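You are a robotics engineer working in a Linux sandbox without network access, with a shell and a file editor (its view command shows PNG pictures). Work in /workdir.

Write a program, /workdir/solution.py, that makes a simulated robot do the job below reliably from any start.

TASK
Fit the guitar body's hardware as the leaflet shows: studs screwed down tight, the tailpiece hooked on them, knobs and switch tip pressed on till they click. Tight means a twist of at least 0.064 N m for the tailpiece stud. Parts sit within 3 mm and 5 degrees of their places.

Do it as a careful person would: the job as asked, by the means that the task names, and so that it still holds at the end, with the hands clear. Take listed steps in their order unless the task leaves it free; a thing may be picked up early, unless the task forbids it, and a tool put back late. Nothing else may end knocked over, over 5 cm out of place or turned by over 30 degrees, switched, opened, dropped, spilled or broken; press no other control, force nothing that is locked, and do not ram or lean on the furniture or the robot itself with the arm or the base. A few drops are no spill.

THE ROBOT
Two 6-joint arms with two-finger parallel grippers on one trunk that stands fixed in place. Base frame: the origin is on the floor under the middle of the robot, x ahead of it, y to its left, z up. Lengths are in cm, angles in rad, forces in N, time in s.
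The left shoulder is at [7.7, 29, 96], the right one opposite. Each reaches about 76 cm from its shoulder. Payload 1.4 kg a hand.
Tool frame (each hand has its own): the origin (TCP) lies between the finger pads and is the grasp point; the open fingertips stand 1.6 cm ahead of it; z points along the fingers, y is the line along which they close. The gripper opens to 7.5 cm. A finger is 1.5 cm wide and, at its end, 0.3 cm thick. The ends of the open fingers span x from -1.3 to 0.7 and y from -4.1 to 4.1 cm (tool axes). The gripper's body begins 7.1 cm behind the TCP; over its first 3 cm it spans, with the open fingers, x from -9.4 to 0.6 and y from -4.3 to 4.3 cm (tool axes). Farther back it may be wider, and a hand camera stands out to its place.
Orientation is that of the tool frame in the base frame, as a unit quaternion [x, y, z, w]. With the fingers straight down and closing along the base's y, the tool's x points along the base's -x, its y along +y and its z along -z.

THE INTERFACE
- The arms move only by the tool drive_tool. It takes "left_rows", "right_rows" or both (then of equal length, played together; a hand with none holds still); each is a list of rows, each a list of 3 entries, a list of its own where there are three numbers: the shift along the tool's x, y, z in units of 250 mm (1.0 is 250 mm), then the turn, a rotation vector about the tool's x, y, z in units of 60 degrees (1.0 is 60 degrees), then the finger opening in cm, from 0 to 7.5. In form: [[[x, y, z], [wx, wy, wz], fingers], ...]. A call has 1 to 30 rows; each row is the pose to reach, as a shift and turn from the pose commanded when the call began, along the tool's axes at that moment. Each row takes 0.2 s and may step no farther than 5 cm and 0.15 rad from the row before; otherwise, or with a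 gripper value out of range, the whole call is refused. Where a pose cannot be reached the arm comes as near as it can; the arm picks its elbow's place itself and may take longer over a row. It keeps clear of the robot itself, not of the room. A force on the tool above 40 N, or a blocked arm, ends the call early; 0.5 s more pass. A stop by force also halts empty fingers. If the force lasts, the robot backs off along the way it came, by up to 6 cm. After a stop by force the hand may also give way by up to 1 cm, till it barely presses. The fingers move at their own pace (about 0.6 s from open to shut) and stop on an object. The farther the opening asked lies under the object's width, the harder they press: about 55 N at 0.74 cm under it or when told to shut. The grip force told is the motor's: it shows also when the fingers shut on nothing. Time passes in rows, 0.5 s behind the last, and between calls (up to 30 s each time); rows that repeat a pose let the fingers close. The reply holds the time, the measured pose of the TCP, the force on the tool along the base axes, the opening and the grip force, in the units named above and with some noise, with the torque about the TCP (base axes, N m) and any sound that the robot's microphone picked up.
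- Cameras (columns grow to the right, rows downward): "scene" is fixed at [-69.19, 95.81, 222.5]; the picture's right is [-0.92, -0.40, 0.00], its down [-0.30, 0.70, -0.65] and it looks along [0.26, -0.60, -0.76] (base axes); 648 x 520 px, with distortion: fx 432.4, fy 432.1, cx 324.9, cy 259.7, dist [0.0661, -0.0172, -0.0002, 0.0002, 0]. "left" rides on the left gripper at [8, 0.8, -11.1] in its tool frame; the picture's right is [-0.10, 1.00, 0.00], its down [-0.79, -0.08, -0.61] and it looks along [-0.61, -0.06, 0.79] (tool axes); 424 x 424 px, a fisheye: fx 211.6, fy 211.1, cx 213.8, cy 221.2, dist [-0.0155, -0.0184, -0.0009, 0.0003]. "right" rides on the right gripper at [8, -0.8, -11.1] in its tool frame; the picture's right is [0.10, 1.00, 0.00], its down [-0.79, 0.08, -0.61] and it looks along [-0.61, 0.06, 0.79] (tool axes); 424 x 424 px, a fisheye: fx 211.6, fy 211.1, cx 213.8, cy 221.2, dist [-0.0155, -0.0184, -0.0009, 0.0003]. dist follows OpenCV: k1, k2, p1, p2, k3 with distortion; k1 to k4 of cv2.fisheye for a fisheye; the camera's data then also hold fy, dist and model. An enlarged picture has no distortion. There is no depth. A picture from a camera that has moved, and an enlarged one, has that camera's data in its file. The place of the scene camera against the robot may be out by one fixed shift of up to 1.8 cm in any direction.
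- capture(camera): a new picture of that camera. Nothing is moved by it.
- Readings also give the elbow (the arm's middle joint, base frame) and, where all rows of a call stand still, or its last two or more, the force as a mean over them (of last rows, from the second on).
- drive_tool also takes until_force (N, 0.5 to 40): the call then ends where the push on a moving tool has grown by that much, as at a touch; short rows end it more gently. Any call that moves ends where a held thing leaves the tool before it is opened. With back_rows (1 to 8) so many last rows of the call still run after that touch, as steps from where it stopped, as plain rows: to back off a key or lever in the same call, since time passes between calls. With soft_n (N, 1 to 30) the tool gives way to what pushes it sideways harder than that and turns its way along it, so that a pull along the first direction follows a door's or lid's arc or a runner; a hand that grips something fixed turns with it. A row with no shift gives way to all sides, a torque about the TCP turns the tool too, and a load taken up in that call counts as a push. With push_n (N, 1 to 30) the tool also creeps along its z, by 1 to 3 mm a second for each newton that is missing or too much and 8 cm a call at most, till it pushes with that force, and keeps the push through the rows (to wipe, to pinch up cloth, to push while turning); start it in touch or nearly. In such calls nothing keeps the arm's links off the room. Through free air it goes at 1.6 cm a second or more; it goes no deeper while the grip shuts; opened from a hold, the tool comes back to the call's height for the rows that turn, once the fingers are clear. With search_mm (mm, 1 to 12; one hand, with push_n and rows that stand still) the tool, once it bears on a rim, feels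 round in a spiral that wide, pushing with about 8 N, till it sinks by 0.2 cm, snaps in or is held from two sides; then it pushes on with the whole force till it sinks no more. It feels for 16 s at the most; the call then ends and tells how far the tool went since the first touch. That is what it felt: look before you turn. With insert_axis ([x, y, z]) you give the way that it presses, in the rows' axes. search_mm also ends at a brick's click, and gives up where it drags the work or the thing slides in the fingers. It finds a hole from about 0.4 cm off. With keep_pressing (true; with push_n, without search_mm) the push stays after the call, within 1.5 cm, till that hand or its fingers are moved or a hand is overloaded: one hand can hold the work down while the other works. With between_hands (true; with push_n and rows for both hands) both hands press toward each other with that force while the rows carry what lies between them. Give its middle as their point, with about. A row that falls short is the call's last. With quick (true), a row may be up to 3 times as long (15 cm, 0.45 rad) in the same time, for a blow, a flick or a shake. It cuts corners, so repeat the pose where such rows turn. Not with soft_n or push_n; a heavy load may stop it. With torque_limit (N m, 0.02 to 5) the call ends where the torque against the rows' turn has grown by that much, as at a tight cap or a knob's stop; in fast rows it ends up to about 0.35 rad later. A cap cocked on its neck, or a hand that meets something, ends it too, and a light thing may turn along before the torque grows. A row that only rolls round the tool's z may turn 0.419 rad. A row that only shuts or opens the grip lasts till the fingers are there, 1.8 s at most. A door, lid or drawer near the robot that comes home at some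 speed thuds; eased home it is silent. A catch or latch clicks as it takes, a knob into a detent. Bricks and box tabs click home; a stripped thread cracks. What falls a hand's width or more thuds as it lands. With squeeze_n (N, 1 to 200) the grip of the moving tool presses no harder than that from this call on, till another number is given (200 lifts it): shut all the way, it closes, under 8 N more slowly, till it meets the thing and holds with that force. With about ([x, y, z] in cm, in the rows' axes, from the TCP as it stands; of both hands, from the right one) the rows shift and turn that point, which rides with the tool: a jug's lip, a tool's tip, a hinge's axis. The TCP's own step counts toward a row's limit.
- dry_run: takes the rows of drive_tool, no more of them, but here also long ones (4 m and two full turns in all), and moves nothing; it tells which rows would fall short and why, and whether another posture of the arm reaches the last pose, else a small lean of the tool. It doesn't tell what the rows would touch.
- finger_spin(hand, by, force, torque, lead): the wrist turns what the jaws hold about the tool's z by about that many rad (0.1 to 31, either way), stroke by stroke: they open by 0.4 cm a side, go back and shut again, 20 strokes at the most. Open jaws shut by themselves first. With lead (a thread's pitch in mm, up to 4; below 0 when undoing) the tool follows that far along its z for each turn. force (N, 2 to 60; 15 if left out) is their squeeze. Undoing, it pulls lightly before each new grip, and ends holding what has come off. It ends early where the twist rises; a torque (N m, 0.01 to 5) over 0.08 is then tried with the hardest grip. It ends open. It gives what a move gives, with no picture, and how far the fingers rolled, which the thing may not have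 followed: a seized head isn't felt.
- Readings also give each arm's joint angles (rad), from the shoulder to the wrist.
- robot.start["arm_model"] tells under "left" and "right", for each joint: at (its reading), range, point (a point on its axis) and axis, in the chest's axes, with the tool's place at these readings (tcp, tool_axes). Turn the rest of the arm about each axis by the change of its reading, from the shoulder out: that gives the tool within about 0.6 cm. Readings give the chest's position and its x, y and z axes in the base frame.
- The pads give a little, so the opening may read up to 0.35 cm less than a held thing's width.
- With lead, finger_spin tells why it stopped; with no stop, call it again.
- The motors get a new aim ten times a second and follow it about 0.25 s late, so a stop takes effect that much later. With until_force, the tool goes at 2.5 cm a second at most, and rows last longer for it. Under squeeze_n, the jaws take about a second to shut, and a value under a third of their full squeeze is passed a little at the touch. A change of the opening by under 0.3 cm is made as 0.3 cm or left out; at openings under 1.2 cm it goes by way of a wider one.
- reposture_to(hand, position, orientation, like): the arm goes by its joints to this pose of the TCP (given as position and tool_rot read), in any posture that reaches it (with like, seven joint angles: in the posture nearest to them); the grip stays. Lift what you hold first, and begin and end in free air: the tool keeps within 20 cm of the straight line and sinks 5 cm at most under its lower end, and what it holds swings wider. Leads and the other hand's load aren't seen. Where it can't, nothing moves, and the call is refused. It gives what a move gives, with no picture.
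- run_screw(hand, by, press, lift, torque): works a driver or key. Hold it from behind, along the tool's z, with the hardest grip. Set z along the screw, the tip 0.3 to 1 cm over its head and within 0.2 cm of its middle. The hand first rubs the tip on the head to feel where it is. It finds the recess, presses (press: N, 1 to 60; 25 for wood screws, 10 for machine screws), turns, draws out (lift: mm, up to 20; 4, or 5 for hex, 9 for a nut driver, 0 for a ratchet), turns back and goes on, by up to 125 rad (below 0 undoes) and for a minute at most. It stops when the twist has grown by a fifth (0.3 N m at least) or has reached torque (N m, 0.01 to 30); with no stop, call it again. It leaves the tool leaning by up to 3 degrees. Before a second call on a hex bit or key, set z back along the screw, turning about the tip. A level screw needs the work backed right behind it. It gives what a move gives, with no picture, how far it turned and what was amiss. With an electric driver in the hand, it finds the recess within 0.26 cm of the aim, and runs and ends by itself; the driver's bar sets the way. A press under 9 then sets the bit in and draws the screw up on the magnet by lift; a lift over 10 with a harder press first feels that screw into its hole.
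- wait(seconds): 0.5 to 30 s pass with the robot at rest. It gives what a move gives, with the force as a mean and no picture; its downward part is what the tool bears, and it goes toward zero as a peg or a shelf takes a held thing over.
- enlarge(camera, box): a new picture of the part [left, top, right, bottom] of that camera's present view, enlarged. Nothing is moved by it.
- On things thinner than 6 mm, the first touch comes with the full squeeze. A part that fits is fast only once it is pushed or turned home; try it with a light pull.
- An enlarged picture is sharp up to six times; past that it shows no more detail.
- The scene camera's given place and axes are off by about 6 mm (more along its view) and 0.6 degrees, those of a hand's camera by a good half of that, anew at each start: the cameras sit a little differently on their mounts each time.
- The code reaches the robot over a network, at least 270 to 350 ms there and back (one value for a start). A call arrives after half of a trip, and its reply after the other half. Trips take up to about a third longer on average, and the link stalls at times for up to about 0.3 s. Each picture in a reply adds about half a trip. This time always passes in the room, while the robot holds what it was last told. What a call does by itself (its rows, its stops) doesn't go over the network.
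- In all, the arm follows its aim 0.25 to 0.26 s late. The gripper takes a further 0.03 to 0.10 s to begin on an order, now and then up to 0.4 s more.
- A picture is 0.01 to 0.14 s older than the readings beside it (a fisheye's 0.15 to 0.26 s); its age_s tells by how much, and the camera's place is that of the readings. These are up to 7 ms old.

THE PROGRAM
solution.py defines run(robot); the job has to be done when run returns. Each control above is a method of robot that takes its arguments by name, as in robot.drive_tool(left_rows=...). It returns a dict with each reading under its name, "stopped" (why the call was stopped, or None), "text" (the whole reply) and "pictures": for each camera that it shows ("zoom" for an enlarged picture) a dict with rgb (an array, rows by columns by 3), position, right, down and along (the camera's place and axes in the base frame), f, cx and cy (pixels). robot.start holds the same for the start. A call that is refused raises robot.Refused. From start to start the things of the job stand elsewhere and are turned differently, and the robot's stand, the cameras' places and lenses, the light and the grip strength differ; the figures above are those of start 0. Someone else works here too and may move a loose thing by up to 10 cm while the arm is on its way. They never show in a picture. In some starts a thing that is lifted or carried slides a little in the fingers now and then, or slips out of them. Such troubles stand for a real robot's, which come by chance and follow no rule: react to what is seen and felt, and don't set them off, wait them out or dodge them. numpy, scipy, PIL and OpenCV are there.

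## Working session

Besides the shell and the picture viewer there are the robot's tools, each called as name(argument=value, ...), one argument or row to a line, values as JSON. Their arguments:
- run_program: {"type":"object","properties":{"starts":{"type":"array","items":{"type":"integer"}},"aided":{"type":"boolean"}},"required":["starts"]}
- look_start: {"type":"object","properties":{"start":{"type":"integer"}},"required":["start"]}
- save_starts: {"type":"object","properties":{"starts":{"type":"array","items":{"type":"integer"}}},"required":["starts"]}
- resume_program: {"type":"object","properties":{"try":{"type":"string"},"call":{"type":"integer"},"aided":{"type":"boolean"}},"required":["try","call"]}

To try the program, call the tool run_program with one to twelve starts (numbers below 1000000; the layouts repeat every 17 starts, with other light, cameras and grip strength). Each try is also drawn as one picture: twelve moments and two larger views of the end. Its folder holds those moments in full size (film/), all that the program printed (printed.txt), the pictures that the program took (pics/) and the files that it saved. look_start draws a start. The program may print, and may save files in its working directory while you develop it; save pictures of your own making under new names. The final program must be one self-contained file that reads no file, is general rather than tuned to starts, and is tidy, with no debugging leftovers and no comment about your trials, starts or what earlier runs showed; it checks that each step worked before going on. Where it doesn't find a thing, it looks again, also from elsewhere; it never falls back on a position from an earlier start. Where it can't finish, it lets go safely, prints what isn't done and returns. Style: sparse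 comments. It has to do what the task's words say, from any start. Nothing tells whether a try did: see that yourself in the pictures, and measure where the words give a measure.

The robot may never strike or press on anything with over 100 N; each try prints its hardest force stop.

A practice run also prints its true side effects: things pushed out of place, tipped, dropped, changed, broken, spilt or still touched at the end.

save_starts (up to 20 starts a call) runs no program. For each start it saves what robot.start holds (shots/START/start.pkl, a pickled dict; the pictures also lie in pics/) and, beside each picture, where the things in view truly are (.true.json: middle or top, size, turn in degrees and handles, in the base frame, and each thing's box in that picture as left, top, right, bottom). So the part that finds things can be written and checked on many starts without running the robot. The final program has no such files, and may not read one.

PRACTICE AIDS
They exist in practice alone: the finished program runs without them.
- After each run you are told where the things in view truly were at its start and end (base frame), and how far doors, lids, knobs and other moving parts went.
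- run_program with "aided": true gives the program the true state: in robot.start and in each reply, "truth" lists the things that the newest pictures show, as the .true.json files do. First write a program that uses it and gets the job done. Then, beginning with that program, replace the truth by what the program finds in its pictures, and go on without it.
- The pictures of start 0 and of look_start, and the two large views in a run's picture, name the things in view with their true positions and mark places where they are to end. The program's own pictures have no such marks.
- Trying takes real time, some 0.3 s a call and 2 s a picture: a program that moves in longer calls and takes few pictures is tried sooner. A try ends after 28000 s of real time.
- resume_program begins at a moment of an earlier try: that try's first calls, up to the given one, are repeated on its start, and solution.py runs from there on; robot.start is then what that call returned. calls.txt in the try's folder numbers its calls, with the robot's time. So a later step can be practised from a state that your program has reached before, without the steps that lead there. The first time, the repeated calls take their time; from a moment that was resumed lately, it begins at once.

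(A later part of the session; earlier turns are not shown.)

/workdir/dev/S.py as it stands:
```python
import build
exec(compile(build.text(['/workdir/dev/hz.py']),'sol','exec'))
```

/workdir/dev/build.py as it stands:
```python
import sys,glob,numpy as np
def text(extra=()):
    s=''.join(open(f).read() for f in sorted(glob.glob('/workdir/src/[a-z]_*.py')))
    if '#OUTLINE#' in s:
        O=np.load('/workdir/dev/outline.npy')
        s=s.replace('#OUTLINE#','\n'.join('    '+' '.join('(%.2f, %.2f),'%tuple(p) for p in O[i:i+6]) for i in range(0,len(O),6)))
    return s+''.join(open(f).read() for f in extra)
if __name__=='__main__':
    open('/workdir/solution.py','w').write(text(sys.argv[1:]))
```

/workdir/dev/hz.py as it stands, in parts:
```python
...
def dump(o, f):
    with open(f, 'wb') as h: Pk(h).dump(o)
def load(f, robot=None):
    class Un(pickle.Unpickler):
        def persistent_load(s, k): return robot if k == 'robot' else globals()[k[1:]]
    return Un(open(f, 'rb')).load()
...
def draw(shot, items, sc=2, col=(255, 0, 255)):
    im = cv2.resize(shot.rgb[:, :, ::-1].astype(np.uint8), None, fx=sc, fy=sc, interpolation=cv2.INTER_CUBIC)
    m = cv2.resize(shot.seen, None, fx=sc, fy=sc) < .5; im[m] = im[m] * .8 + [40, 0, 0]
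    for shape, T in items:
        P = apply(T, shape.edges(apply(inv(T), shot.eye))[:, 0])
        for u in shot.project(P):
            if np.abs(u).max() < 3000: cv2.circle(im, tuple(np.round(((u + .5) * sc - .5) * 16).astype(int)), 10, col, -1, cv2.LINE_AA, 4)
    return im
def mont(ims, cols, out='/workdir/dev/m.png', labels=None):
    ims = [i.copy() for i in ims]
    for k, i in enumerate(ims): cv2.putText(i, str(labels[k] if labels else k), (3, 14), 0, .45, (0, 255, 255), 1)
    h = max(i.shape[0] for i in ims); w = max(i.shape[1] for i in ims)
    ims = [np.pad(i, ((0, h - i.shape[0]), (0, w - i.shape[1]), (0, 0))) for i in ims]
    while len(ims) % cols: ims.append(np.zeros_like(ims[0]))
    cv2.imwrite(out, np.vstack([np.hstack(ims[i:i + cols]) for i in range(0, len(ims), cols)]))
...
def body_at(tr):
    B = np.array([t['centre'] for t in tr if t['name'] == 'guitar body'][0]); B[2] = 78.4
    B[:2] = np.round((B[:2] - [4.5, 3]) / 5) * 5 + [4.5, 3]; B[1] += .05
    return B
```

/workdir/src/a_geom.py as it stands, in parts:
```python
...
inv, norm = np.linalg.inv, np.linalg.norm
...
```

run_program(
  starts=[18,19,20,21,22,23,24,25],
  aided=true,
)

```text
start 18: the program ran to its end; ended at 97 s after 49 calls; force stops 0; side effects: none; picture: runs/033_start18/film.png
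truly, at the start (base frame, cm): soapbar pickup middle [63.1, -24.6, 75.1], turned 21.0 degrees; soapbar pickup middle [50.7, -27.2, 75.1], turned 137.0 degrees; tailpiece middle [41.5, 24.1, 77.0], turned -90.0 degrees; bridge middle [41.5, 29.5, 76.9], turned -90.0 degrees; tailpiece stud middle [26.8, 34.4, 74.6], turned -17.0 degrees; control knob middle [20.1, -29.7, 75.8], turned -39.0 degrees; control knob middle [30.0, -36.2, 75.4], turned 64.0 degrees; control knob middle [41.1, -28.6, 74.8], turned -173.0 degrees; guitar body middle [34.5, -2.0, 77.3], turned -90.0 degrees; parts board middle [35.0, 27.0, 75.1], turned -90.0 degrees; knob board middle [23.4, -29.4, 74.8], turned -89.0 degrees; bass ukulele neck middle [24.0, -69.5, 75.4], turned -90.0 degrees; leaflet middle [69.3, 4.1, 87.3], turned -94.0 degrees
truly, at the end (base frame, cm): soapbar pickup middle [63.1, -24.6, 75.1], turned 21.0 degrees; soapbar pickup middle [50.7, -27.2, 75.1], turned 137.0 degrees; tailpiece middle [41.5, 24.1, 77.0], turned -90.0 degrees; bridge middle [41.5, 29.5, 76.9], turned -90.0 degrees; tailpiece stud middle [26.8, 34.4, 74.6], turned -17.0 degrees; tailpiece stud middle [54.8, 18.3, 74.6], turned 78.0 degrees; control knob middle [20.1, -29.7, 75.8], turned -39.0 degrees; control knob middle [30.0, -36.2, 75.4], turned 64.0 degrees; control knob middle [41.1, -28.6, 74.8], turned -173.0 degrees; switch tip middle [40.4, -22.8, 74.4], turned 96.0 degrees; purple power lead middle [23.7, 52.5, 74.3]; knob board middle [23.4, -29.4, 74.8], turned -89.0 degrees; parts board middle [35.0, 27.0, 75.1], turned -90.0 degrees; pedalboard middle [46.9, 75.0, 78.1], turned -90.0 degrees; bass ukulele neck middle [24.0, -69.5, 75.4], turned -90.0 degrees; leaflet middle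 [64.9, -80.0, 87.3], turned -90.0 degrees
0.60 0.59 F0.76 0.58 0.64 0.64 0.62 0.61 0.64 0.60 0.66 0.64 F0.82 0.70 0.66 0.75 0.67 0.86 0.91 0.77 checkpoint scan call 49 t 95.6
real 76.97279071807861

start 19: the program ran to its end; ended at 99 s after 50 calls; force stops 0; side effects: none; picture: runs/033_start19/film.png
truly, at the start (base frame, cm): soapbar pickup middle [44.7, -28.7, 75.1], turned -94.0 degrees; soapbar pickup middle [48.0, -35.2, 75.1], turned -94.0 degrees; tailpiece middle [46.5, 24.1, 77.0], turned -90.0 degrees; bridge middle [46.5, 29.5, 76.9], turned -90.0 degrees; tailpiece stud middle [22.8, 22.2, 74.6], turned 99.0 degrees; tailpiece stud middle [63.1, 33.4, 74.6], turned 63.0 degrees; control knob middle [21.6, -37.1, 74.8], turned -108.0 degrees; control knob middle [21.5, -28.2, 74.8], turned 9.0 degrees; control knob middle [37.3, -45.7, 74.8], turned 35.0 degrees; guitar body middle [39.5, -2.0, 77.3], turned -90.0 degrees; knob board middle [31.5, -31.5, 74.8], turned -90.0 degrees; parts board middle [40.0, 27.0, 75.1], turned -90.0 degrees
truly, at the end (base frame, cm): soapbar pickup middle [44.7, -28.7, 75.1], turned -94.0 degrees; soapbar pickup middle [48.0, -35.2, 75.1], turned -94.0 degrees; tailpiece middle [46.5, 24.1, 77.0], turned -90.0 degrees; bridge middle [46.5, 29.5, 76.9], turned -90.0 degrees; tailpiece stud middle [22.8, 22.2, 74.6], turned 99.0 degrees; tailpiece stud middle [63.1, 33.4, 74.6], turned 63.0 degrees; control knob middle [21.6, -37.1, 74.8], turned -108.0 degrees; control knob middle [21.5, -28.2, 74.8], turned 9.0 degrees; control knob middle [37.3, -45.7, 74.8], turned 35.0 degrees; switch tip middle [56.3, -25.8, 74.4], turned -161.0 degrees; purple power lead middle [28.7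, 52.5, 74.3]; knob board middle [31.5, -31.5, 74.8], turned -90.0 degrees; purple power plug middle [38.5, 48.5, 74.6], turned -90.0 degrees; purple power plug middle [38.5, 56.5, 74.6], turned -90.0 degrees; orange patch plug middle [38.6, 63.5, 74.7], turned -90.0 degrees; leaflet middle [71.6, -6.6, 87.3], turned -92.0 degrees
0.57 0.58 F0.79 0.57 0.67 0.68 0.60 0.61 0.81 0.65 0.55 0.63 F0.85 0.68 0.65 0.76 0.70 0.91 0.70 0.87 checkpoint scan call 50 t 97.3
real 82.76883935928345

start 20: the program ran to its end; ended at 100 s after 50 calls; force stops 0; side effects: none; picture: runs/033_start20/film.png
truly, at the start (base frame, cm): soapbar pickup middle [38.5, -21.5, 75.1], turned -47.0 degrees; soapbar pickup middle [40.2, -29.3, 75.1], turned 94.0 degrees; tailpiece middle [38.4, 28.6, 77.0], turned -87.0 degrees; bridge middle [38.1, 33.9, 76.9], turned -87.0 degrees; tailpiece stud middle [49.9, 28.5, 74.6], turned -12.0 degrees; control knob middle [49.6, -36.4, 74.8], turned -123.0 degrees; control knob middle [50.2, -29.5, 74.8], turned 76.0 degrees; control knob middle [51.7, -19.1, 74.8], turned 104.0 degrees; switch tip middle [36.6, -34.2, 74.4], turned -30.0 degrees; guitar body middle [34.5, 3.0, 77.3], turned -90.0 degrees; bass ukulele neck middle [24.0, -64.5, 75.4], turned -90.0 degrees; parts board middle [31.7, 31.0, 75.1], turned -87.0 degrees; knob board middle [26.5, -26.5, 74.8], turned -90.0 degrees
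truly, at the end (base frame, cm): soapbar pickup middle [38.5, -21.5, 75.1], turned -47.0 degrees; soapbar pickup middle [40.2, -29.3, 75.1], turned 94.0 degrees; tailpiece middle [38.4, 28.6, 77.0], turned -87.0 degrees; bridge middle [38.1, 33.9, 76.9], turned -87.0 degrees; tailpiece stud middle [49.9, 28.5, 74.6], turned -12.0 degrees; tailpiece stud middle [52.4, 16.3, 74.6], turned -98.0 degrees; control knob middle [49.6, -36.4, 74.8], turned -123.0 degrees; control knob middle [50.2, -29.5, 74.8], turned 76.0 degrees; control knob middle [51.7, -19.1, 74.8], turned 104.0 degrees; purple power lead middle [23.7, 57.5, 74.3]; purple power plug middle [33.5, 53.5, 74.6], turned -90.0 degrees; purple power plug middle [33.5, 61.5, 74.6], turned -90.0 degrees; knob board middle [26.5, -26.5, 74.8], turned -90.0 degrees; parts board middle [31.7, 31.0, 75.1], turned -87.0 degrees; orange patch plug middle [33.6, 68.5, 74.7], turned -90.0 degrees; leaflet middle [68.5, -7.3, 87.3], turned -82.0 degrees
0.61 0.58 F0.77 0.57 0.68 0.64 0.66 0.60 0.65 0.60 0.67 0.65 F0.82 0.70 0.66 0.74 0.70 0.83 0.84 0.77 checkpoint scan call 50 t 98.6
real 73.64161610603333

start 21: the program ran to its end; ended at 85 s after 46 calls; force stops 0; side effects: none; picture: runs/033_start21/film.png
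truly, at the start (base frame, cm): soapbar pickup middle [49.0, -12.2, 75.1], turned -64.0 degrees; soapbar pickup middle [43.8, -23.6, 75.1], turned -70.0 degrees; tailpiece middle [43.6, 40.7, 77.0], turned -89.0 degrees; bridge middle [43.6, 46.1, 76.9], turned -89.0 degrees; control knob middle [53.3, -26.1, 74.8], turned 36.0 degrees; control knob middle [40.8, -12.9, 74.8], turned 20.0 degrees; control knob middle [28.0, -20.7, 75.8], turned 164.0 degrees; switch tip middle [29.9, -8.9, 74.4], turned -101.0 degrees; bass ukulele neck middle [29.0, -54.5, 75.4], turned -90.0 degrees; guitar body middle [39.5, 13.0, 77.3], turned -90.0 degrees; knob board middle [29.1, -18.6, 74.8], turned -104.0 degrees; parts board middle [37.1, 43.5, 75.1], turned -89.0 degrees
truly, at the end (base frame, cm): soapbar pickup middle [49.0, -12.2, 75.1], turned -64.0 degrees; soapbar pickup middle [43.8, -23.6, 75.1], turned -70.0 degrees; tailpiece middle [43.6, 40.7, 77.0], turned -89.0 degrees; bridge middle [43.6, 46.1, 76.9], turned -89.0 degrees; tailpiece stud middle [60.8, 37.3, 74.6], turned -43.0 degrees; tailpiece stud middle [47.7, 34.3, 74.6], turned 124.0 degrees; control knob middle [53.3, -26.1, 74.8], turned 36.0 degrees; control knob middle [40.8, -12.9, 74.8], turned 20.0 degrees; control knob middle [28.0, -20.7, 75.8], turned 164.0 degrees; switch tip middle [29.9, -8.9, 74.4], turned -101.0 degrees; parts board middle [37.1, 43.5, 75.1], turned -89.0 degrees; purple power lead middle [28.7, 67.5, 74.3]; knob board middle [29.1, -18.6, 74.8], turned -104.0 degrees; leaflet middle [69.8, 5.6, 87.3], turned -91.0 degrees; leaflet middle [69.9, -65.0, 87.3], turned -90.0 degrees; bass ukulele neck middle [29.0, -54.5, 75.4], turned -90.0 degrees
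0.67 0.72 F0.76 0.69 0.72 0.78 0.73 0.71 0.68 0.67 0.75 0.71 F0.81 0.68 0.71 0.80 0.87 0.76 checkpoint scan call 46 t 84.1
real 66.91437768936157

start 22: the program ran to its end; ended at 101 s after 50 calls; force stops 0; side effects: none; picture: runs/033_start22/film.png
truly, at the start (base frame, cm): soapbar pickup middle [47.6, -25.2, 75.1], turned 29.0 degrees; soapbar pickup middle [57.4, -28.3, 75.1], turned -42.0 degrees; tailpiece middle [47.2, 33.0, 77.0], turned -90.0 degrees; bridge middle [47.2, 38.3, 76.9], turned -90.0 degrees; tailpiece stud middle [29.4, 45.5, 74.6], turned 0.0 degrees; control knob middle [26.8, -28.5, 75.3], turned -173.0 degrees; control knob middle [43.1, -15.2, 74.8], turned 59.0 degrees; control knob middle [35.1, -33.8, 74.8], turned 88.0 degrees; switch tip middle [28.0, -33.8, 74.4], turned -87.0 degrees; guitar body middle [39.5, 8.0, 77.3], turned -90.0 degrees; knob board middle [30.4, -20.9, 74.8], turned -84.0 degrees; parts board middle [40.7, 35.8, 75.1], turned -90.0 degrees
truly, at the end (base frame, cm): soapbar pickup middle [47.6, -25.2, 75.1], turned 29.0 degrees; soapbar pickup middle [57.4, -28.3, 75.1], turned -42.0 degrees; tailpiece middle [47.2, 33.0, 77.0], turned -90.0 degrees; bridge middle [47.2, 38.3, 76.9], turned -90.0 degrees; tailpiece stud middle [29.4, 45.5, 74.6], turned 0.0 degrees; tailpiece stud middle [61.2, 28.5, 74.6], turned -89.0 degrees; control knob middle [26.8, -28.5, 75.3], turned -173.0 degrees; control knob middle [43.1, -15.2, 74.8], turned 59.0 degrees; control knob middle [35.1, -33.8, 74.8], turned 88.0 degrees; switch tip middle [28.0, -33.8, 74.4], turned -87.0 degrees; purple power lead middle [28.7, 62.5, 74.3]; knob board middle [30.4, -20.9, 74.8], turned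 -84.0 degrees; parts board middle [40.7, 35.8, 75.1], turned -90.0 degrees; leaflet middle [70.5, -0.2, 87.3], turned -90.0 degrees; orange patch plug middle [38.6, 73.5, 74.7], turned -90.0 degrees; bass ukulele neck middle [29.0, -59.5, 75.4], turned -90.0 degrees
0.59 0.63 F0.79 0.64 0.67 0.70 0.69 0.63 0.68 0.70 0.71 0.71 F0.74 0.70 0.67 0.80 0.69 0.79 0.87 0.79 checkpoint scan call 50 t 100.2
real 84.20943117141724

start 23: the program ran to its end; ended at 88 s after 46 calls; force stops 0; side effects: none; picture: runs/033_start23/film.png
truly, at the start (base frame, cm): soapbar pickup middle [60.6, -10.7, 75.1], turned -96.0 degrees; soapbar pickup middle [48.7, -13.1, 75.1], turned 44.0 degrees; tailpiece middle [53.8, 39.4, 77.0], turned -90.0 degrees; bridge middle [53.8, 44.7, 76.9], turned -90.0 degrees; tailpiece stud middle [28.8, 44.7, 74.6], turned 27.0 degrees; control knob middle [57.1, -20.9, 74.8], turned -115.0 degrees; control knob middle [26.3, -13.3, 74.8], turned -99.0 degrees; control knob middle [30.8, -27.6, 74.8], turned -28.0 degrees; bass ukulele neck middle [34.0, -54.5, 75.4], turned -90.0 degrees; guitar body middle [44.5, 13.0, 77.3], turned -90.0 degrees; parts board middle [47.3, 42.2, 75.1], turned -90.0 degrees; knob board middle [36.5, -16.5, 74.8], turned -90.0 degrees
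truly, at the end (base frame, cm): soapbar pickup middle [60.6, -10.7, 75.1], turned -96.0 degrees; soapbar pickup middle [48.7, -13.1, 75.1], turned 44.0 degrees; tailpiece middle [53.8, 39.4, 77.0], turned -90.0 degrees; bridge middle [53.8, 44.7, 76.9], turned -90.0 degrees; tailpiece stud middle [62.7, 27.5, 74.6], turned 57.0 degrees; tailpiece stud middle [28.8, 44.7, 74.6], turned 27.0 degrees; control knob middle [57.1, -20.9, 74.8], turned -115.0 degrees; control knob middle [26.3, -13.3, 74.8], turned -99.0 degrees; control knob middle [30.8, -27.6, 74.8], turned -28.0 degrees; switch tip middle [42.2, -32.9, 74.4], turned -1.0 degrees; knob board middle [36.5, -16.5, 74.8], turned -90.0 degrees; purple power lead middle [33.7, 67.5, 74.3]; purple power plug middle [43.5, 63.5, 74.6], turned -90.0 degrees; parts board middle [47.3, 42.2, 75.1], turned -90.0 degrees; purple power plug middle [43.5, 71.5, 74.6], turned -90.0 degrees; bass ukulele neck middle [34.0, -54.5, 75.4], turned -90.0 degrees
0.63 0.60 F0.78 0.58 0.68 0.70 0.64 0.62 0.70 0.78 0.75 0.73 F0.81 0.71 0.72 0.81 0.88 0.90 checkpoint scan call 46 t 87.0
real 69.33201026916504

start 24: the program ran to its end; ended at 80 s after 43 calls; force stops 0; side effects: none; picture: runs/033_start24/film.png
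truly, at the start (base frame, cm): soapbar pickup middle [53.7, -20.2, 75.1], turned -81.0 degrees; soapbar pickup middle [64.0, -25.7, 75.1], turned -36.0 degrees; tailpiece middle [56.5, 29.1, 77.0], turned -90.0 degrees; bridge middle [56.5, 34.5, 76.9], turned -90.0 degrees; tailpiece stud middle [31.5, 35.6, 74.6], turned -41.0 degrees; tailpiece stud middle [32.5, 26.4, 74.6], turned 38.0 degrees; control knob middle [42.1, -36.8, 75.8], turned 175.0 degrees; control knob middle [32.6, -26.5, 75.8], turned -108.0 degrees; control knob middle [57.6, -35.4, 74.8], turned 18.0 degrees; switch tip middle [35.4, -16.9, 74.6], turned -149.0 degrees; guitar body middle [49.5, 3.0, 77.3], turned -90.0 degrees; bass ukulele neck middle [39.0, -64.5, 75.4], turned -90.0 degrees; knob board middle [37.4, -30.2, 74.8], turned -99.0 degrees; parts board middle [50.0, 32.0, 75.1], turned -90.0 degrees
truly, at the end (base frame, cm): soapbar pickup middle [53.7, -20.2, 75.1], turned -81.0 degrees; soapbar pickup middle [64.0, -25.7, 75.1], turned -36.0 degrees; tailpiece middle [56.5, 29.1, 77.0], turned -90.0 degrees; bridge middle [56.5, 34.5, 76.9], turned -90.0 degrees; tailpiece stud middle [31.5, 35.6, 74.6], turned -41.0 degrees; tailpiece stud middle [32.5, 26.4, 74.6], turned 38.0 degrees; control knob middle [42.1, -36.8, 75.8], turned 175.0 degrees; control knob middle [32.6, -26.5, 75.8], turned -108.0 degrees; control knob middle [57.6, -35.4, 74.8], turned 18.0 degrees; knob board middle [37.4, -30.2, 74.8], turned -99.0 degrees; purple power lead middle [38.7, 57.5, 74.3]; purple power plug middle [48.5, 53.5, 74.6], turned -90.0 degrees; purple power plug middle [48.5, 61.5, 74.6], turned -90.0 degrees; orange patch plug middle [48.6, 68.5, 74.7], turned -90.0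 degrees; bass ukulele neck middle [39.0, -64.5, 75.4], turned -90.0 degrees; parts board middle [50.0, 32.0, 75.1], turned -90.0 degrees
0.70 0.60 F0.80 0.64 0.72 0.66 0.58 0.76 0.81 0.73 0.71 F0.80 0.69 0.69 0.85 0.67 0.84 checkpoint scan call 43 t 78.9
real 68.43791007995605

start 25: the program ran to its end; ended at 102 s after 50 calls; force stops 0; side effects: none; picture: runs/033_start25/film.png
truly, at the start (base frame, cm): soapbar pickup middle [45.9, -30.0, 75.1], turned -84.0 degrees; soapbar pickup middle [50.0, -41.5, 75.1], turned -29.0 degrees; tailpiece middle [45.1, 18.0, 77.0], turned -90.0 degrees; bridge middle [45.1, 23.3, 76.9], turned -90.0 degrees; tailpiece stud middle [21.1, 20.1, 74.6], turned 104.0 degrees; tailpiece stud middle [46.4, 30.1, 74.6], turned 26.0 degrees; control knob middle [30.1, -41.8, 75.8], turned 125.0 degrees; control knob middle [25.6, -47.7, 74.8], turned 162.0 degrees; control knob middle [36.5, -39.9, 74.8], turned -110.0 degrees; switch tip middle [22.9, -45.0, 74.4], turned 82.0 degrees; purple power plug middle [33.5, 43.5, 74.6], turned -90.0 degrees; purple power lead middle [23.7, 47.5, 74.3]; purple power plug middle [33.5, 51.5, 74.6], turned -90.0 degrees; knob board middle [23.7, -37.6, 74.8], turned -83.0 degrees; parts board middle [38.6, 20.8, 75.1], turned -90.0 degrees; bass ukulele neck middle [24.0, -74.5, 75.4], turned -90.0 degrees
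truly, at the end (base frame, cm): soapbar pickup middle [45.9, -30.0, 75.1], turned -84.0 degrees; soapbar pickup middle [50.0, -41.5, 75.1], turned -29.0 degrees; tailpiece middle [45.1, 18.0, 77.0], turned -90.0 degrees; bridge middle [45.1, 23.3, 76.9], turned -90.0 degrees; tailpiece stud middle [21.1, 20.1, 74.6], turned 104.0 degrees; tailpiece stud middle [46.4, 30.1, 74.6], turned 26.0 degrees; control knob middle [30.1, -41.8, 75.8], turned 125.0 degrees; control knob middle [25.6, -47.7, 74.8], turned 162.0 degrees; control knob middle [36.5, -39.9, 74.8], turned -110.0 degrees; switch tip middle [22.9, -45.0, 74.4], turned 82.0 degrees; purple power lead middle [23.7, 47.5, 74.3]; orange patch plug middle [33.6, 58.5, 74.7], turned -90.0 degrees; knob board middle [23.7, -37.6, 74.8], turned -83.0 degrees; pedalboard middle [46.9, 70.0, 78.1], turned -90.0 degrees; leaflet middle [67.8, -11.2, 87.3], turned -97.0 degrees; parts board middle [38.6, 20.8, 75.1], turned -90.0 degrees
0.63 0.60 F0.74 0.58 0.66 0.72 0.66 0.62 0.66 0.62 0.59 0.65 F0.84 0.66 0.65 0.76 0.65 0.87 0.85 0.77 checkpoint scan call 50 t 100.3
real 83.42483854293823
```

run_program(
  starts=[26,27,29,30,31,32,33],
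  aided=true,
)

```text
start 26: the program ran to its end; ended at 92 s after 46 calls; force stops 0; side effects: none; picture: runs/034_start26/film.png
truly, at the start (base frame, cm): soapbar pickup middle [73.7, -18.2, 75.1], turned 108.0 degrees; soapbar pickup middle [53.7, -19.6, 75.1], turned 35.0 degrees; tailpiece middle [56.5, 34.1, 77.0], turned -90.0 degrees; bridge middle [56.5, 39.5, 76.9], turned -90.0 degrees; tailpiece stud middle [66.8, 36.7, 74.6], turned 111.0 degrees; tailpiece stud middle [31.6, 34.1, 74.6], turned -104.0 degrees; control knob middle [42.9, -18.4, 75.8], turned 88.0 degrees; control knob middle [68.2, -26.0, 74.8], turned -36.0 degrees; control knob middle [39.0, -20.3, 75.8], turned 28.0 degrees; bass ukulele neck middle [39.0, -59.5, 75.4], turned -90.0 degrees; purple power lead middle [38.7, 62.5, 74.3]; knob board middle [38.8, -21.5, 74.8], turned -62.0 degrees; parts board middle [50.0, 37.0, 75.1], turned -90.0 degrees; orange patch plug middle [48.6, 73.5, 74.7], turned -90.0 degrees
truly, at the end (base frame, cm): soapbar pickup middle [73.7, -18.2, 75.1], turned 108.0 degrees; soapbar pickup middle [53.7, -19.6, 75.1], turned 35.0 degrees; tailpiece middle [56.5, 34.1, 77.0], turned -90.0 degrees; bridge middle [56.5, 39.5, 76.9], turned -90.0 degrees; tailpiece stud middle [66.8, 36.7, 74.6], turned 111.0 degrees; tailpiece stud middle [31.6, 34.1, 74.6], turned -104.0 degrees; control knob middle [42.9, -18.4, 75.8], turned 88.0 degrees; control knob middle [68.2, -26.0, 74.8], turned -36.0 degrees; control knob middle [39.0, -20.3, 75.8], turned 28.0 degrees; knob board middle [38.8, -21.5, 74.8], turned -62.0 degrees; purple power lead middle [38.7, 62.5, 74.3]; leaflet middle [80.1, 9.4, 87.3], turned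 -83.0 degrees; guitar body middle [49.5, 8.0, 77.3], turned -90.0 degrees; parts board middle [50.0, 37.0, 75.1], turned -90.0 degrees; orange patch plug middle [48.6, 73.5, 74.7], turned -90.0 degrees
0.56 0.60 F0.74 0.58 0.66 0.65 0.61 0.60 0.71 0.76 0.70 0.66 F0.81 0.62 0.66 0.83 0.69 0.70 checkpoint scan call 46 t 91.2
real 70.39135646820068

start 27: the program ran to its end; ended at 94 s after 46 calls; force stops 0; side effects: none; picture: runs/034_start27/film.png
truly, at the start (base frame, cm): soapbar pickup middle [50.1, -12.0, 75.1], turned -92.0 degrees; soapbar pickup middle [31.1, -27.6, 75.1], turned -101.0 degrees; tailpiece middle [46.3, 37.6, 77.0], turned -90.0 degrees; bridge middle [46.3, 42.9, 76.9], turned -90.0 degrees; tailpiece stud middle [22.6, 40.1, 74.6], turned 81.0 degrees; tailpiece stud middle [59.2, 37.4, 74.6], turned -149.0 degrees; control knob middle [58.3, -18.0, 74.8], turned 60.0 degrees; control knob middle [52.1, -19.8, 74.8], turned 102.0 degrees; control knob middle [36.0, -17.3, 75.8], turned -18.0 degrees; switch tip middle [23.1, -18.2, 74.4], turned 131.0 degrees; bass ukulele neck middle [29.0, -54.5, 75.4], turned -90.0 degrees; purple power lead middle [28.7, 67.5, 74.3]; parts board middle [39.8, 40.5, 75.1], turned -90.0 degrees; purple power plug middle [38.5, 63.5, 74.6], turned -90.0 degrees; purple power plug middle [38.5, 71.5, 74.6], turned -90.0 degrees; knob board middle [37.2, -16.0, 74.8], turned -86.0 degrees
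truly, at the end (base frame, cm): soapbar pickup middle [50.1, -12.0, 75.1], turned -92.0 degrees; soapbar pickup middle [31.1, -27.6, 75.1], turned -101.0 degrees; tailpiece middle [46.3, 37.6, 77.0], turned -90.0 degrees; bridge middle [46.3, 42.9, 76.9], turned -90.0 degrees; tailpiece stud middle [22.6, 40.1, 74.6], turned 81.0 degrees; tailpiece stud middle [59.2, 37.4, 74.6], turned -149.0 degrees; control knob middle [58.3, -18.0, 74.8], turned 60.0 degrees; control knob middle [52.1, -19.8, 74.8], turned 102.0 degrees; control knob middle [36.0, -17.3, 75.8], turned -18.0 degrees; switch tip middle [23.1, -18.2, 74.4], turned 131.0 degrees; knob board middle [37.2, -16.0, 74.8], turned -86.0 degrees; purple power lead middle [28.7, 67.5, 74.3]; parts board middle [39.8, 40.5, 75.1], turned -90.0 degrees; purple power plug middle [38.5, 63.5, 74.6], turned -90.0 degrees; purple power plug middle [38.5, 71.5, 74.6], turned -90.0 degrees; leaflet middle [72.8, 7.4, 87.3], turned -90.0 degrees
0.65 0.68 F0.78 0.66 0.71 0.73 0.70 0.66 0.72 0.73 0.66 0.66 F0.76 0.62 0.67 0.73 0.86 0.72 checkpoint scan call 46 t 92.8
real 71.23050498962402

start 29: the program ran to its end; ended at 78 s after 43 calls; force stops 0; side effects: none; picture: runs/034_start29/film.png
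truly, at the start (base frame, cm): soapbar pickup middle [65.5, -25.5, 75.1], turned 90.0 degrees; soapbar pickup middle [54.8, -30.1, 75.1], turned -91.0 degrees; tailpiece middle [56.5, 29.1, 77.0], turned -90.0 degrees; bridge middle [56.5, 34.5, 76.9], turned -90.0 degrees; tailpiece stud middle [33.4, 30.3, 74.6], turned -94.0 degrees; control knob middle [52.1, -23.8, 74.8], turned 74.0 degrees; control knob middle [31.9, -25.4, 75.2], turned 104.0 degrees; control knob middle [38.5, -34.3, 74.8], turned -47.0 degrees; bass ukulele neck middle [39.0, -64.5, 75.4], turned -90.0 degrees; purple power lead middle [38.7, 57.5, 74.3]; purple power plug middle [48.5, 53.5, 74.6], turned -90.0 degrees; knob board middle [39.5, -24.6, 74.8], turned -86.0 degrees; parts board middle [50.0, 32.0, 75.1], turned -90.0 degrees; purple power plug middle [48.5, 61.5, 74.6], turned -90.0 degrees; orange patch plug middle [48.6, 68.5, 74.7], turned -90.0 degrees
truly, at the end (base frame, cm): soapbar pickup middle [65.5, -25.5, 75.1], turned 90.0 degrees; soapbar pickup middle [54.8, -30.1, 75.1], turned -91.0 degrees; tailpiece middle [56.5, 29.1, 77.0], turned -90.0 degrees; bridge middle [56.5, 34.5, 76.9], turned -90.0 degrees; tailpiece stud middle [33.4, 30.3, 74.6], turned -94.0 degrees; control knob middle [52.1, -23.8, 74.8], turned 74.0 degrees; control knob middle [31.9, -25.4, 75.2], turned 104.0 degrees; control knob middle [38.5, -34.3, 74.8], turned -47.0 degrees; switch tip middle [74.1, -32.5, 74.4], turned 43.0 degrees; knob board middle [39.5, -24.6, 74.8], turned -86.0 degrees; purple power lead middle [38.7, 57.5, 74.3]; orange patch plug middle [48.6, 68.5, 74.7], turned -90.0 degrees; bass ukulele neck middle [39.0, -64.5, 75.4], turned -90.0 degrees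; parts board middle [50.0, 32.0, 75.1], turned -90.0 degrees; leaflet middle [78.7, 3.4, 87.3], turned -82.0 degrees; guitar body middle [49.5, 3.0, 77.3], turned -90.0 degrees
0.68 0.68 F0.77 0.67 0.67 0.64 0.64 0.73 0.81 0.73 0.76 F0.79 0.67 0.70 0.88 0.73 0.88 checkpoint scan call 43 t 77.2
real 59.36530637741089

start 30: the program ran to its end; ended at 92 s after 46 calls; force stops 0; side effects: none; picture: runs/034_start30/film.png
truly, at the start (base frame, cm): soapbar pickup middle [52.6, 2.6, 75.1], turned 179.0 degrees; soapbar pickup middle [47.6, -14.6, 75.1], turned 106.0 degrees; tailpiece middle [40.7, 38.2, 77.0], turned -88.0 degrees; bridge middle [40.5, 43.5, 76.9], turned -88.0 degrees; tailpiece stud middle [21.3, 50.4, 74.6], turned -8.0 degrees; control knob middle [35.7, -23.7, 75.8], turned 49.0 degrees; control knob middle [18.9, -18.8, 74.8], turned 164.0 degrees; control knob middle [52.2, -25.3, 74.8], turned -4.0 degrees; switch tip middle [24.4, -26.7, 74.4], turned -166.0 degrees; guitar body middle [34.5, 13.0, 77.3], turned -90.0 degrees; knob board middle [29.5, -18.4, 74.8], turned -82.0 degrees; parts board middle [34.1, 40.8, 75.1], turned -88.0 degrees; leaflet middle [66.7, 20.4, 87.3], turned -89.0 degrees
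truly, at the end (base frame, cm): soapbar pickup middle [52.6, 2.6, 75.1], turned 179.0 degrees; soapbar pickup middle [47.6, -14.6, 75.1], turned 106.0 degrees; tailpiece middle [40.7, 38.2, 77.0], turned -88.0 degrees; bridge middle [40.5, 43.5, 76.9], turned -88.0 degrees; tailpiece stud middle [52.6, 33.0, 74.6], turned 51.0 degrees; tailpiece stud middle [21.3, 50.4, 74.6], turned -8.0 degrees; control knob middle [35.7, -23.7, 75.8], turned 49.0 degrees; control knob middle [18.9, -18.8, 74.8], turned 164.0 degrees; control knob middle [52.2, -25.3, 74.8], turned -4.0 degrees; switch tip middle [24.4, -26.7, 74.4], turned -166.0 degrees; parts board middle [34.1, 40.8, 75.1], turned -88.0 degrees; knob board middle [29.5, -18.4, 74.8], turned -82.0 degrees; purple power plug middle [33.5, 63.5, 74.6], turned -90.0 degrees; purple power lead middle [23.7, 67.5, 74.3]; purple power plug middle [33.5, 71.5, 74.6], turned -90.0 degrees; orange patch plug middle [33.6, 78.5, 74.7], turned -90.0 degrees
0.67 0.72 F0.76 0.68 0.74 0.72 0.69 0.77 0.64 0.76 0.70 F0.82 0.70 0.80 0.74 0.80 0.88 0.81 checkpoint scan call 46 t 91.1
real 68.5376365184784

start 31: the program ran to its end; ended at 96 s after 50 calls; force stops 0; side effects: none; picture: runs/034_start31/film.png
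truly, at the start (base frame, cm): soapbar pickup middle [54.0, -40.8, 75.1], turned 111.0 degrees; soapbar pickup middle [52.7, -31.8, 75.1], turned -56.0 degrees; tailpiece middle [51.5, 24.1, 77.0], turned -90.0 degrees; bridge middle [51.5, 29.5, 76.9], turned -90.0 degrees; tailpiece stud middle [26.4, 32.0, 74.6], turned 119.0 degrees; tailpiece stud middle [43.5, 19.5, 74.6], turned 142.0 degrees; control knob middle [32.5, -42.4, 74.8], turned 25.0 degrees; control knob middle [35.2, -31.2, 75.8], turned -93.0 degrees; control knob middle [62.3, -29.2, 74.8], turned -158.0 degrees; switch tip middle [28.0, -33.4, 74.4], turned -116.0 degrees; guitar body middle [44.5, -2.0, 77.3], turned -90.0 degrees; bass ukulele neck middle [34.0, -69.5, 75.4], turned -90.0 degrees; knob board middle [38.2, -30.1, 74.8], turned -79.0 degrees; parts board middle [45.0, 27.0, 75.1], turned -90.0 degrees
truly, at the end (base frame, cm): soapbar pickup middle [54.0, -40.8, 75.1], turned 111.0 degrees; soapbar pickup middle [52.7, -31.8, 75.1], turned -56.0 degrees; tailpiece middle [51.5, 24.1, 77.0], turned -90.0 degrees; bridge middle [51.5, 29.5, 76.9], turned -90.0 degrees; tailpiece stud middle [26.4, 32.0, 74.6], turned 119.0 degrees; tailpiece stud middle [43.5, 19.5, 74.6], turned 142.0 degrees; control knob middle [32.5, -42.4, 74.8], turned 25.0 degrees; control knob middle [35.2, -31.2, 75.8], turned -93.0 degrees; control knob middle [62.3, -29.2, 74.8], turned -158.0 degrees; switch tip middle [28.0, -33.4, 74.4], turned -116.0 degrees; knob board middle [38.2, -30.1, 74.8], turned -79.0 degrees; purple power lead middle [33.7, 52.5, 74.3]; orange patch plug middle [43.6, 63.5, 74.7], turned -90.0 degrees; bass ukulele neck middle [34.0, -69.5, 75.4], turned -90.0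 degrees; parts board middle [45.0, 27.0, 75.1], turned -90.0 degrees; guitar body middle [44.5, -2.0, 77.3], turned -90.0 degrees
0.65 0.65 F0.76 0.66 0.71 0.72 0.66 0.66 0.80 0.70 0.70 0.33 F0.82 0.73 0.68 0.81 0.70 0.91 0.71 0.85 checkpoint scan call 50 t 94.8
real 69.11026048660278

start 32: the program ran to its end; ended at 92 s after 46 calls; force stops 0; side effects: none; picture: runs/034_start32/film.png
truly, at the start (base frame, cm): soapbar pickup middle [53.7, -12.1, 75.1], turned -55.0 degrees; soapbar pickup middle [66.0, -13.4, 75.1], turned -34.0 degrees; tailpiece middle [51.5, 39.1, 77.0], turned -90.0 degrees; bridge middle [51.5, 44.5, 76.9], turned -90.0 degrees; tailpiece stud middle [27.0, 39.9, 74.6], turned -24.0 degrees; tailpiece stud middle [40.9, 34.3, 74.6], turned 144.0 degrees; control knob middle [41.4, -11.0, 75.8], turned -73.0 degrees; control knob middle [43.2, -27.3, 74.8], turned 136.0 degrees; control knob middle [45.9, -21.0, 74.8], turned -176.0 degrees; bass ukulele neck middle [34.0, -54.5, 75.4], turned -90.0 degrees; guitar body middle [44.5, 13.0, 77.3], turned -90.0 degrees; knob board middle [36.5, -16.5, 74.8], turned -90.0 degrees; parts board middle [45.0, 42.0, 75.1], turned -90.0 degrees
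truly, at the end (base frame, cm): soapbar pickup middle [53.7, -12.1, 75.1], turned -55.0 degrees; soapbar pickup middle [66.0, -13.4, 75.1], turned -34.0 degrees; tailpiece middle [51.5, 39.1, 77.0], turned -90.0 degrees; bridge middle [51.5, 44.5, 76.9], turned -90.0 degrees; tailpiece stud middle [27.0, 39.9, 74.6], turned -24.0 degrees; tailpiece stud middle [40.9, 34.3, 74.6], turned 144.0 degrees; control knob middle [41.4, -11.0, 75.8], turned -73.0 degrees; control knob middle [43.2, -27.3, 74.8], turned 136.0 degrees; control knob middle [45.9, -21.0, 74.8], turned -176.0 degrees; switch tip middle [52.9, -22.4, 74.4], turned 149.0 degrees; knob board middle [36.5, -16.5, 74.8], turned -90.0 degrees; purple power lead middle [33.7, 67.5, 74.3]; parts board middle [45.0, 42.0, 75.1], turned -90.0 degrees; purple power plug middle [43.5, 63.5, 74.6], turned -90.0 degrees; purple power plug middle [43.5, 71.5, 74.6], turned -90.0 degrees; bass ukulele neck middle [34.0, -54.5, 75.4], turned -90.0 degrees
0.65 0.68 F0.78 0.61 0.69 0.70 0.67 0.62 0.73 0.73 0.79 0.72 F0.80 0.70 0.73 0.79 0.87 0.89 checkpoint scan call 46 t 90.9
real 70.35906386375427

start 33: the program ran to its end; ended at 101 s after 54 calls; force stops 0; side effects: none; picture: runs/034_start33/film.png
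truly, at the start (base frame, cm): soapbar pickup middle [48.3, -24.8, 75.1], turned -83.0 degrees; soapbar pickup middle [50.6, -33.4, 75.1], turned 39.0 degrees; tailpiece middle [45.8, 28.0, 77.0], turned -89.0 degrees; bridge middle [45.6, 33.4, 76.9], turned -89.0 degrees; tailpiece stud middle [46.1, 40.5, 74.6], turned 38.0 degrees; tailpiece stud middle [21.0, 18.5, 74.6], turned 176.0 degrees; control knob middle [58.9, -23.8, 74.8], turned -48.0 degrees; control knob middle [31.5, -23.7, 75.4], turned -41.0 degrees; control knob middle [40.9, -35.2, 74.8], turned 59.0 degrees; bass ukulele neck middle [29.0, -64.5, 75.4], turned -90.0 degrees; knob board middle [29.1, -30.6, 74.8], turned -119.0 degrees; guitar body middle [39.5, 3.0, 77.3], turned -90.0 degrees; parts board middle [39.2, 30.7, 75.1], turned -89.0 degrees
truly, at the end (base frame, cm): soapbar pickup middle [48.3, -24.8, 75.1], turned -83.0 degrees; soapbar pickup middle [50.6, -33.4, 75.1], turned 39.0 degrees; tailpiece middle [45.8, 28.0, 77.0], turned -89.0 degrees; bridge middle [45.6, 33.4, 76.9], turned -89.0 degrees; tailpiece stud middle [46.1, 40.5, 74.6], turned 38.0 degrees; tailpiece stud middle [21.0, 18.5, 74.6], turned 176.0 degrees; control knob middle [58.9, -23.8, 74.8], turned -48.0 degrees; control knob middle [31.5, -23.7, 75.4], turned -41.0 degrees; control knob middle [40.9, -35.2, 74.8], turned 59.0 degrees; switch tip middle [42.8, -22.9, 74.4], turned 102.0 degrees; purple power lead middle [28.7, 57.5, 74.3]; purple power plug middle [38.5, 53.5, 74.6], turned -90.0 degrees; knob board middle [29.1, -30.6, 74.8], turned -119.0 degrees; purple power plug middle [38.5, 61.5, 74.6], turned -90.0 degrees; orange patch plug middle [38.6, 68.5, 74.7], turned -90.0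 degrees; parts board middle [39.2, 30.7, 75.1], turned -89.0 degrees
0.61 0.70 F0.12 0.61 F0.13 0.74 F0.80 0.75 0.74 0.67 0.72 0.75 0.61 0.62 F0.83 0.67 0.62 0.72 0.63 0.88 0.86 0.71 checkpoint scan call 54 t 99.4
real 72.71060061454773
```

```bash
cd /workdir/dev; cat > mkdb.py <<'EOF'
from S import *
import glob,json
DB={}; SC={}
for d in sorted(glob.glob('/workdir/runs/03[234]_start*')):
    n=int(d.split('start')[1]); tr,out=load(d+'/scan.pkl'); all_=list(tr)
    for o in out: all_+=o[4]
    for f in glob.glob('/workdir/shots/%d/pics/*.true.json'%(n%17)): all_+=json.load(open(f))['things']
    B=body_at(all_); th=[]
    for t in all_:
        if 'centre' not in t or 'size' not in t: continue
        c=np.array(t['centre'])-B
        if not any(t['name']==u[0] and norm(u[1]-c)<.6 for u in th): th.append((t['name'],c,t['yaw'],t['tilt'],t['size'],t['foot_top_z']))
    DB[n%17]=(B,th); SC[n%17]=(d,[o[:4] for o in out])
    cnt={k:sum(t[0]==k for t in th) for k in ('soapbar pickup','tailpiece stud','control knob','switch tip')}
    print(n%17,B[:2],list(cnt.values()),'tip',[(t[1].round(1).tolist(),t[3]) for t in th if t[0]=='switch tip'],'leaf',[(t[1][:2].round().tolist(),t[2]) for t in th if t[0]=='leaflet' and abs(t[1][1])<30])
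pickle.dump(DB,open('db.pkl','wb')); dump(SC,'sc.pkl')
print(sorted({t[0] for v in DB.values() for t in v[1]}))
ims=[]
for k in (0,5,14,16):
    for o in SC[k][1]: 
        s=o[2][1]; s.rgb=s.rgb.astype(np.float32); s.seen=s.seen.astype(np.float32); ims.append(cv2.resize(draw(s,[],1),None,fx=.75,fy=.75,interpolation=cv2.INTER_AREA))
mont(ims,6)
EOF
python3 mkdb.py
```

```text
0 [49.5   3.05] [2, 2, 3, 1] tip [([-8.8, -29.6, -3.0], 85)] leaf [([32.0, 4.0], -94.0)]
11 [34.5   8.05] [2, 2, 3, 1] tip [([-10.0, -36.8, -4.0], 85)] leaf [([34.0, 2.0], -95.0)]
1 [34.5  -1.95] [2, 2, 3, 1] tip [([5.9, -20.8, -4.0], 85)] leaf [([35.0, 6.0], -94.0)]
2 [39.5  -1.95] [2, 2, 3, 1] tip [([16.8, -23.8, -4.0], 85)] leaf [([32.0, -5.0], -92.0)]
3 [34.5   3.05] [2, 2, 3, 1] tip [([2.1, -37.2, -4.0], 85)] leaf [([34.0, -10.0], -82.0)]
4 [39.5  13.05] [2, 2, 3, 1] tip [([-9.6, -22.0, -4.0], 85)] leaf [([30.0, -7.0], -91.0)]
5 [39.5   8.05] [2, 2, 3, 1] tip [([-11.5, -41.8, -4.0], 85)] leaf [([31.0, -8.0], -90.0)]
6 [44.5  13.05] [2, 2, 3, 1] tip [([-2.3, -46.0, -4.0], 85)] leaf [([33.0, 6.0], -90.0)]
7 [49.5   3.05] [2, 2, 3, 1] tip [([-14.1, -20.0, -3.8], 82)] leaf []
8 [34.5  -6.95] [2, 2, 3, 1] tip [([-11.6, -38.0, -4.0], 85)] leaf [([33.0, -4.0], -97.0)]
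9 [49.5   8.05] [2, 2, 3, 1] tip [([1.8, -38.4, -4.0], 85)] leaf [([31.0, 1.0], -83.0)]
10 [39.5  13.05] [2, 2, 3, 1] tip [([-16.4, -31.2, -4.0], 85)] leaf [([33.0, -6.0], -90.0)]
12 [49.5   3.05] [2, 2, 3, 1] tip [([24.6, -35.6, -4.0], 85)] leaf [([29.0, 0.0], -82.0)]
13 [34.5  13.05] [2, 2, 3, 1] tip [([-10.1, -39.8, -4.0], 85)] leaf [([32.0, 7.0], -89.0)]
14 [44.5  -1.95] [2, 2, 3, 1] tip [([-16.5, -31.4, -4.0], 85)] leaf []
15 [44.5  13.05] [2, 2, 3, 1] tip [([8.4, -35.4, -4.0], 85)] leaf [([29.0, 10.0], -89.0)]
16 [39.5   3.05] [2, 2, 3, 1] tip [([3.3, -26.0, -4.0], 85)] leaf [([28.0, 14.0], -92.0)]
['bass ukulele neck', 'bridge', 'control knob', 'guitar body', 'knob board', 'leaflet', 'machine head', 'orange patch plug', 'parts board', 'pedalboard', 'purple power plug', 'soapbar pickup', 'switch tip', 'tailpiece', 'tailpiece stud']
```

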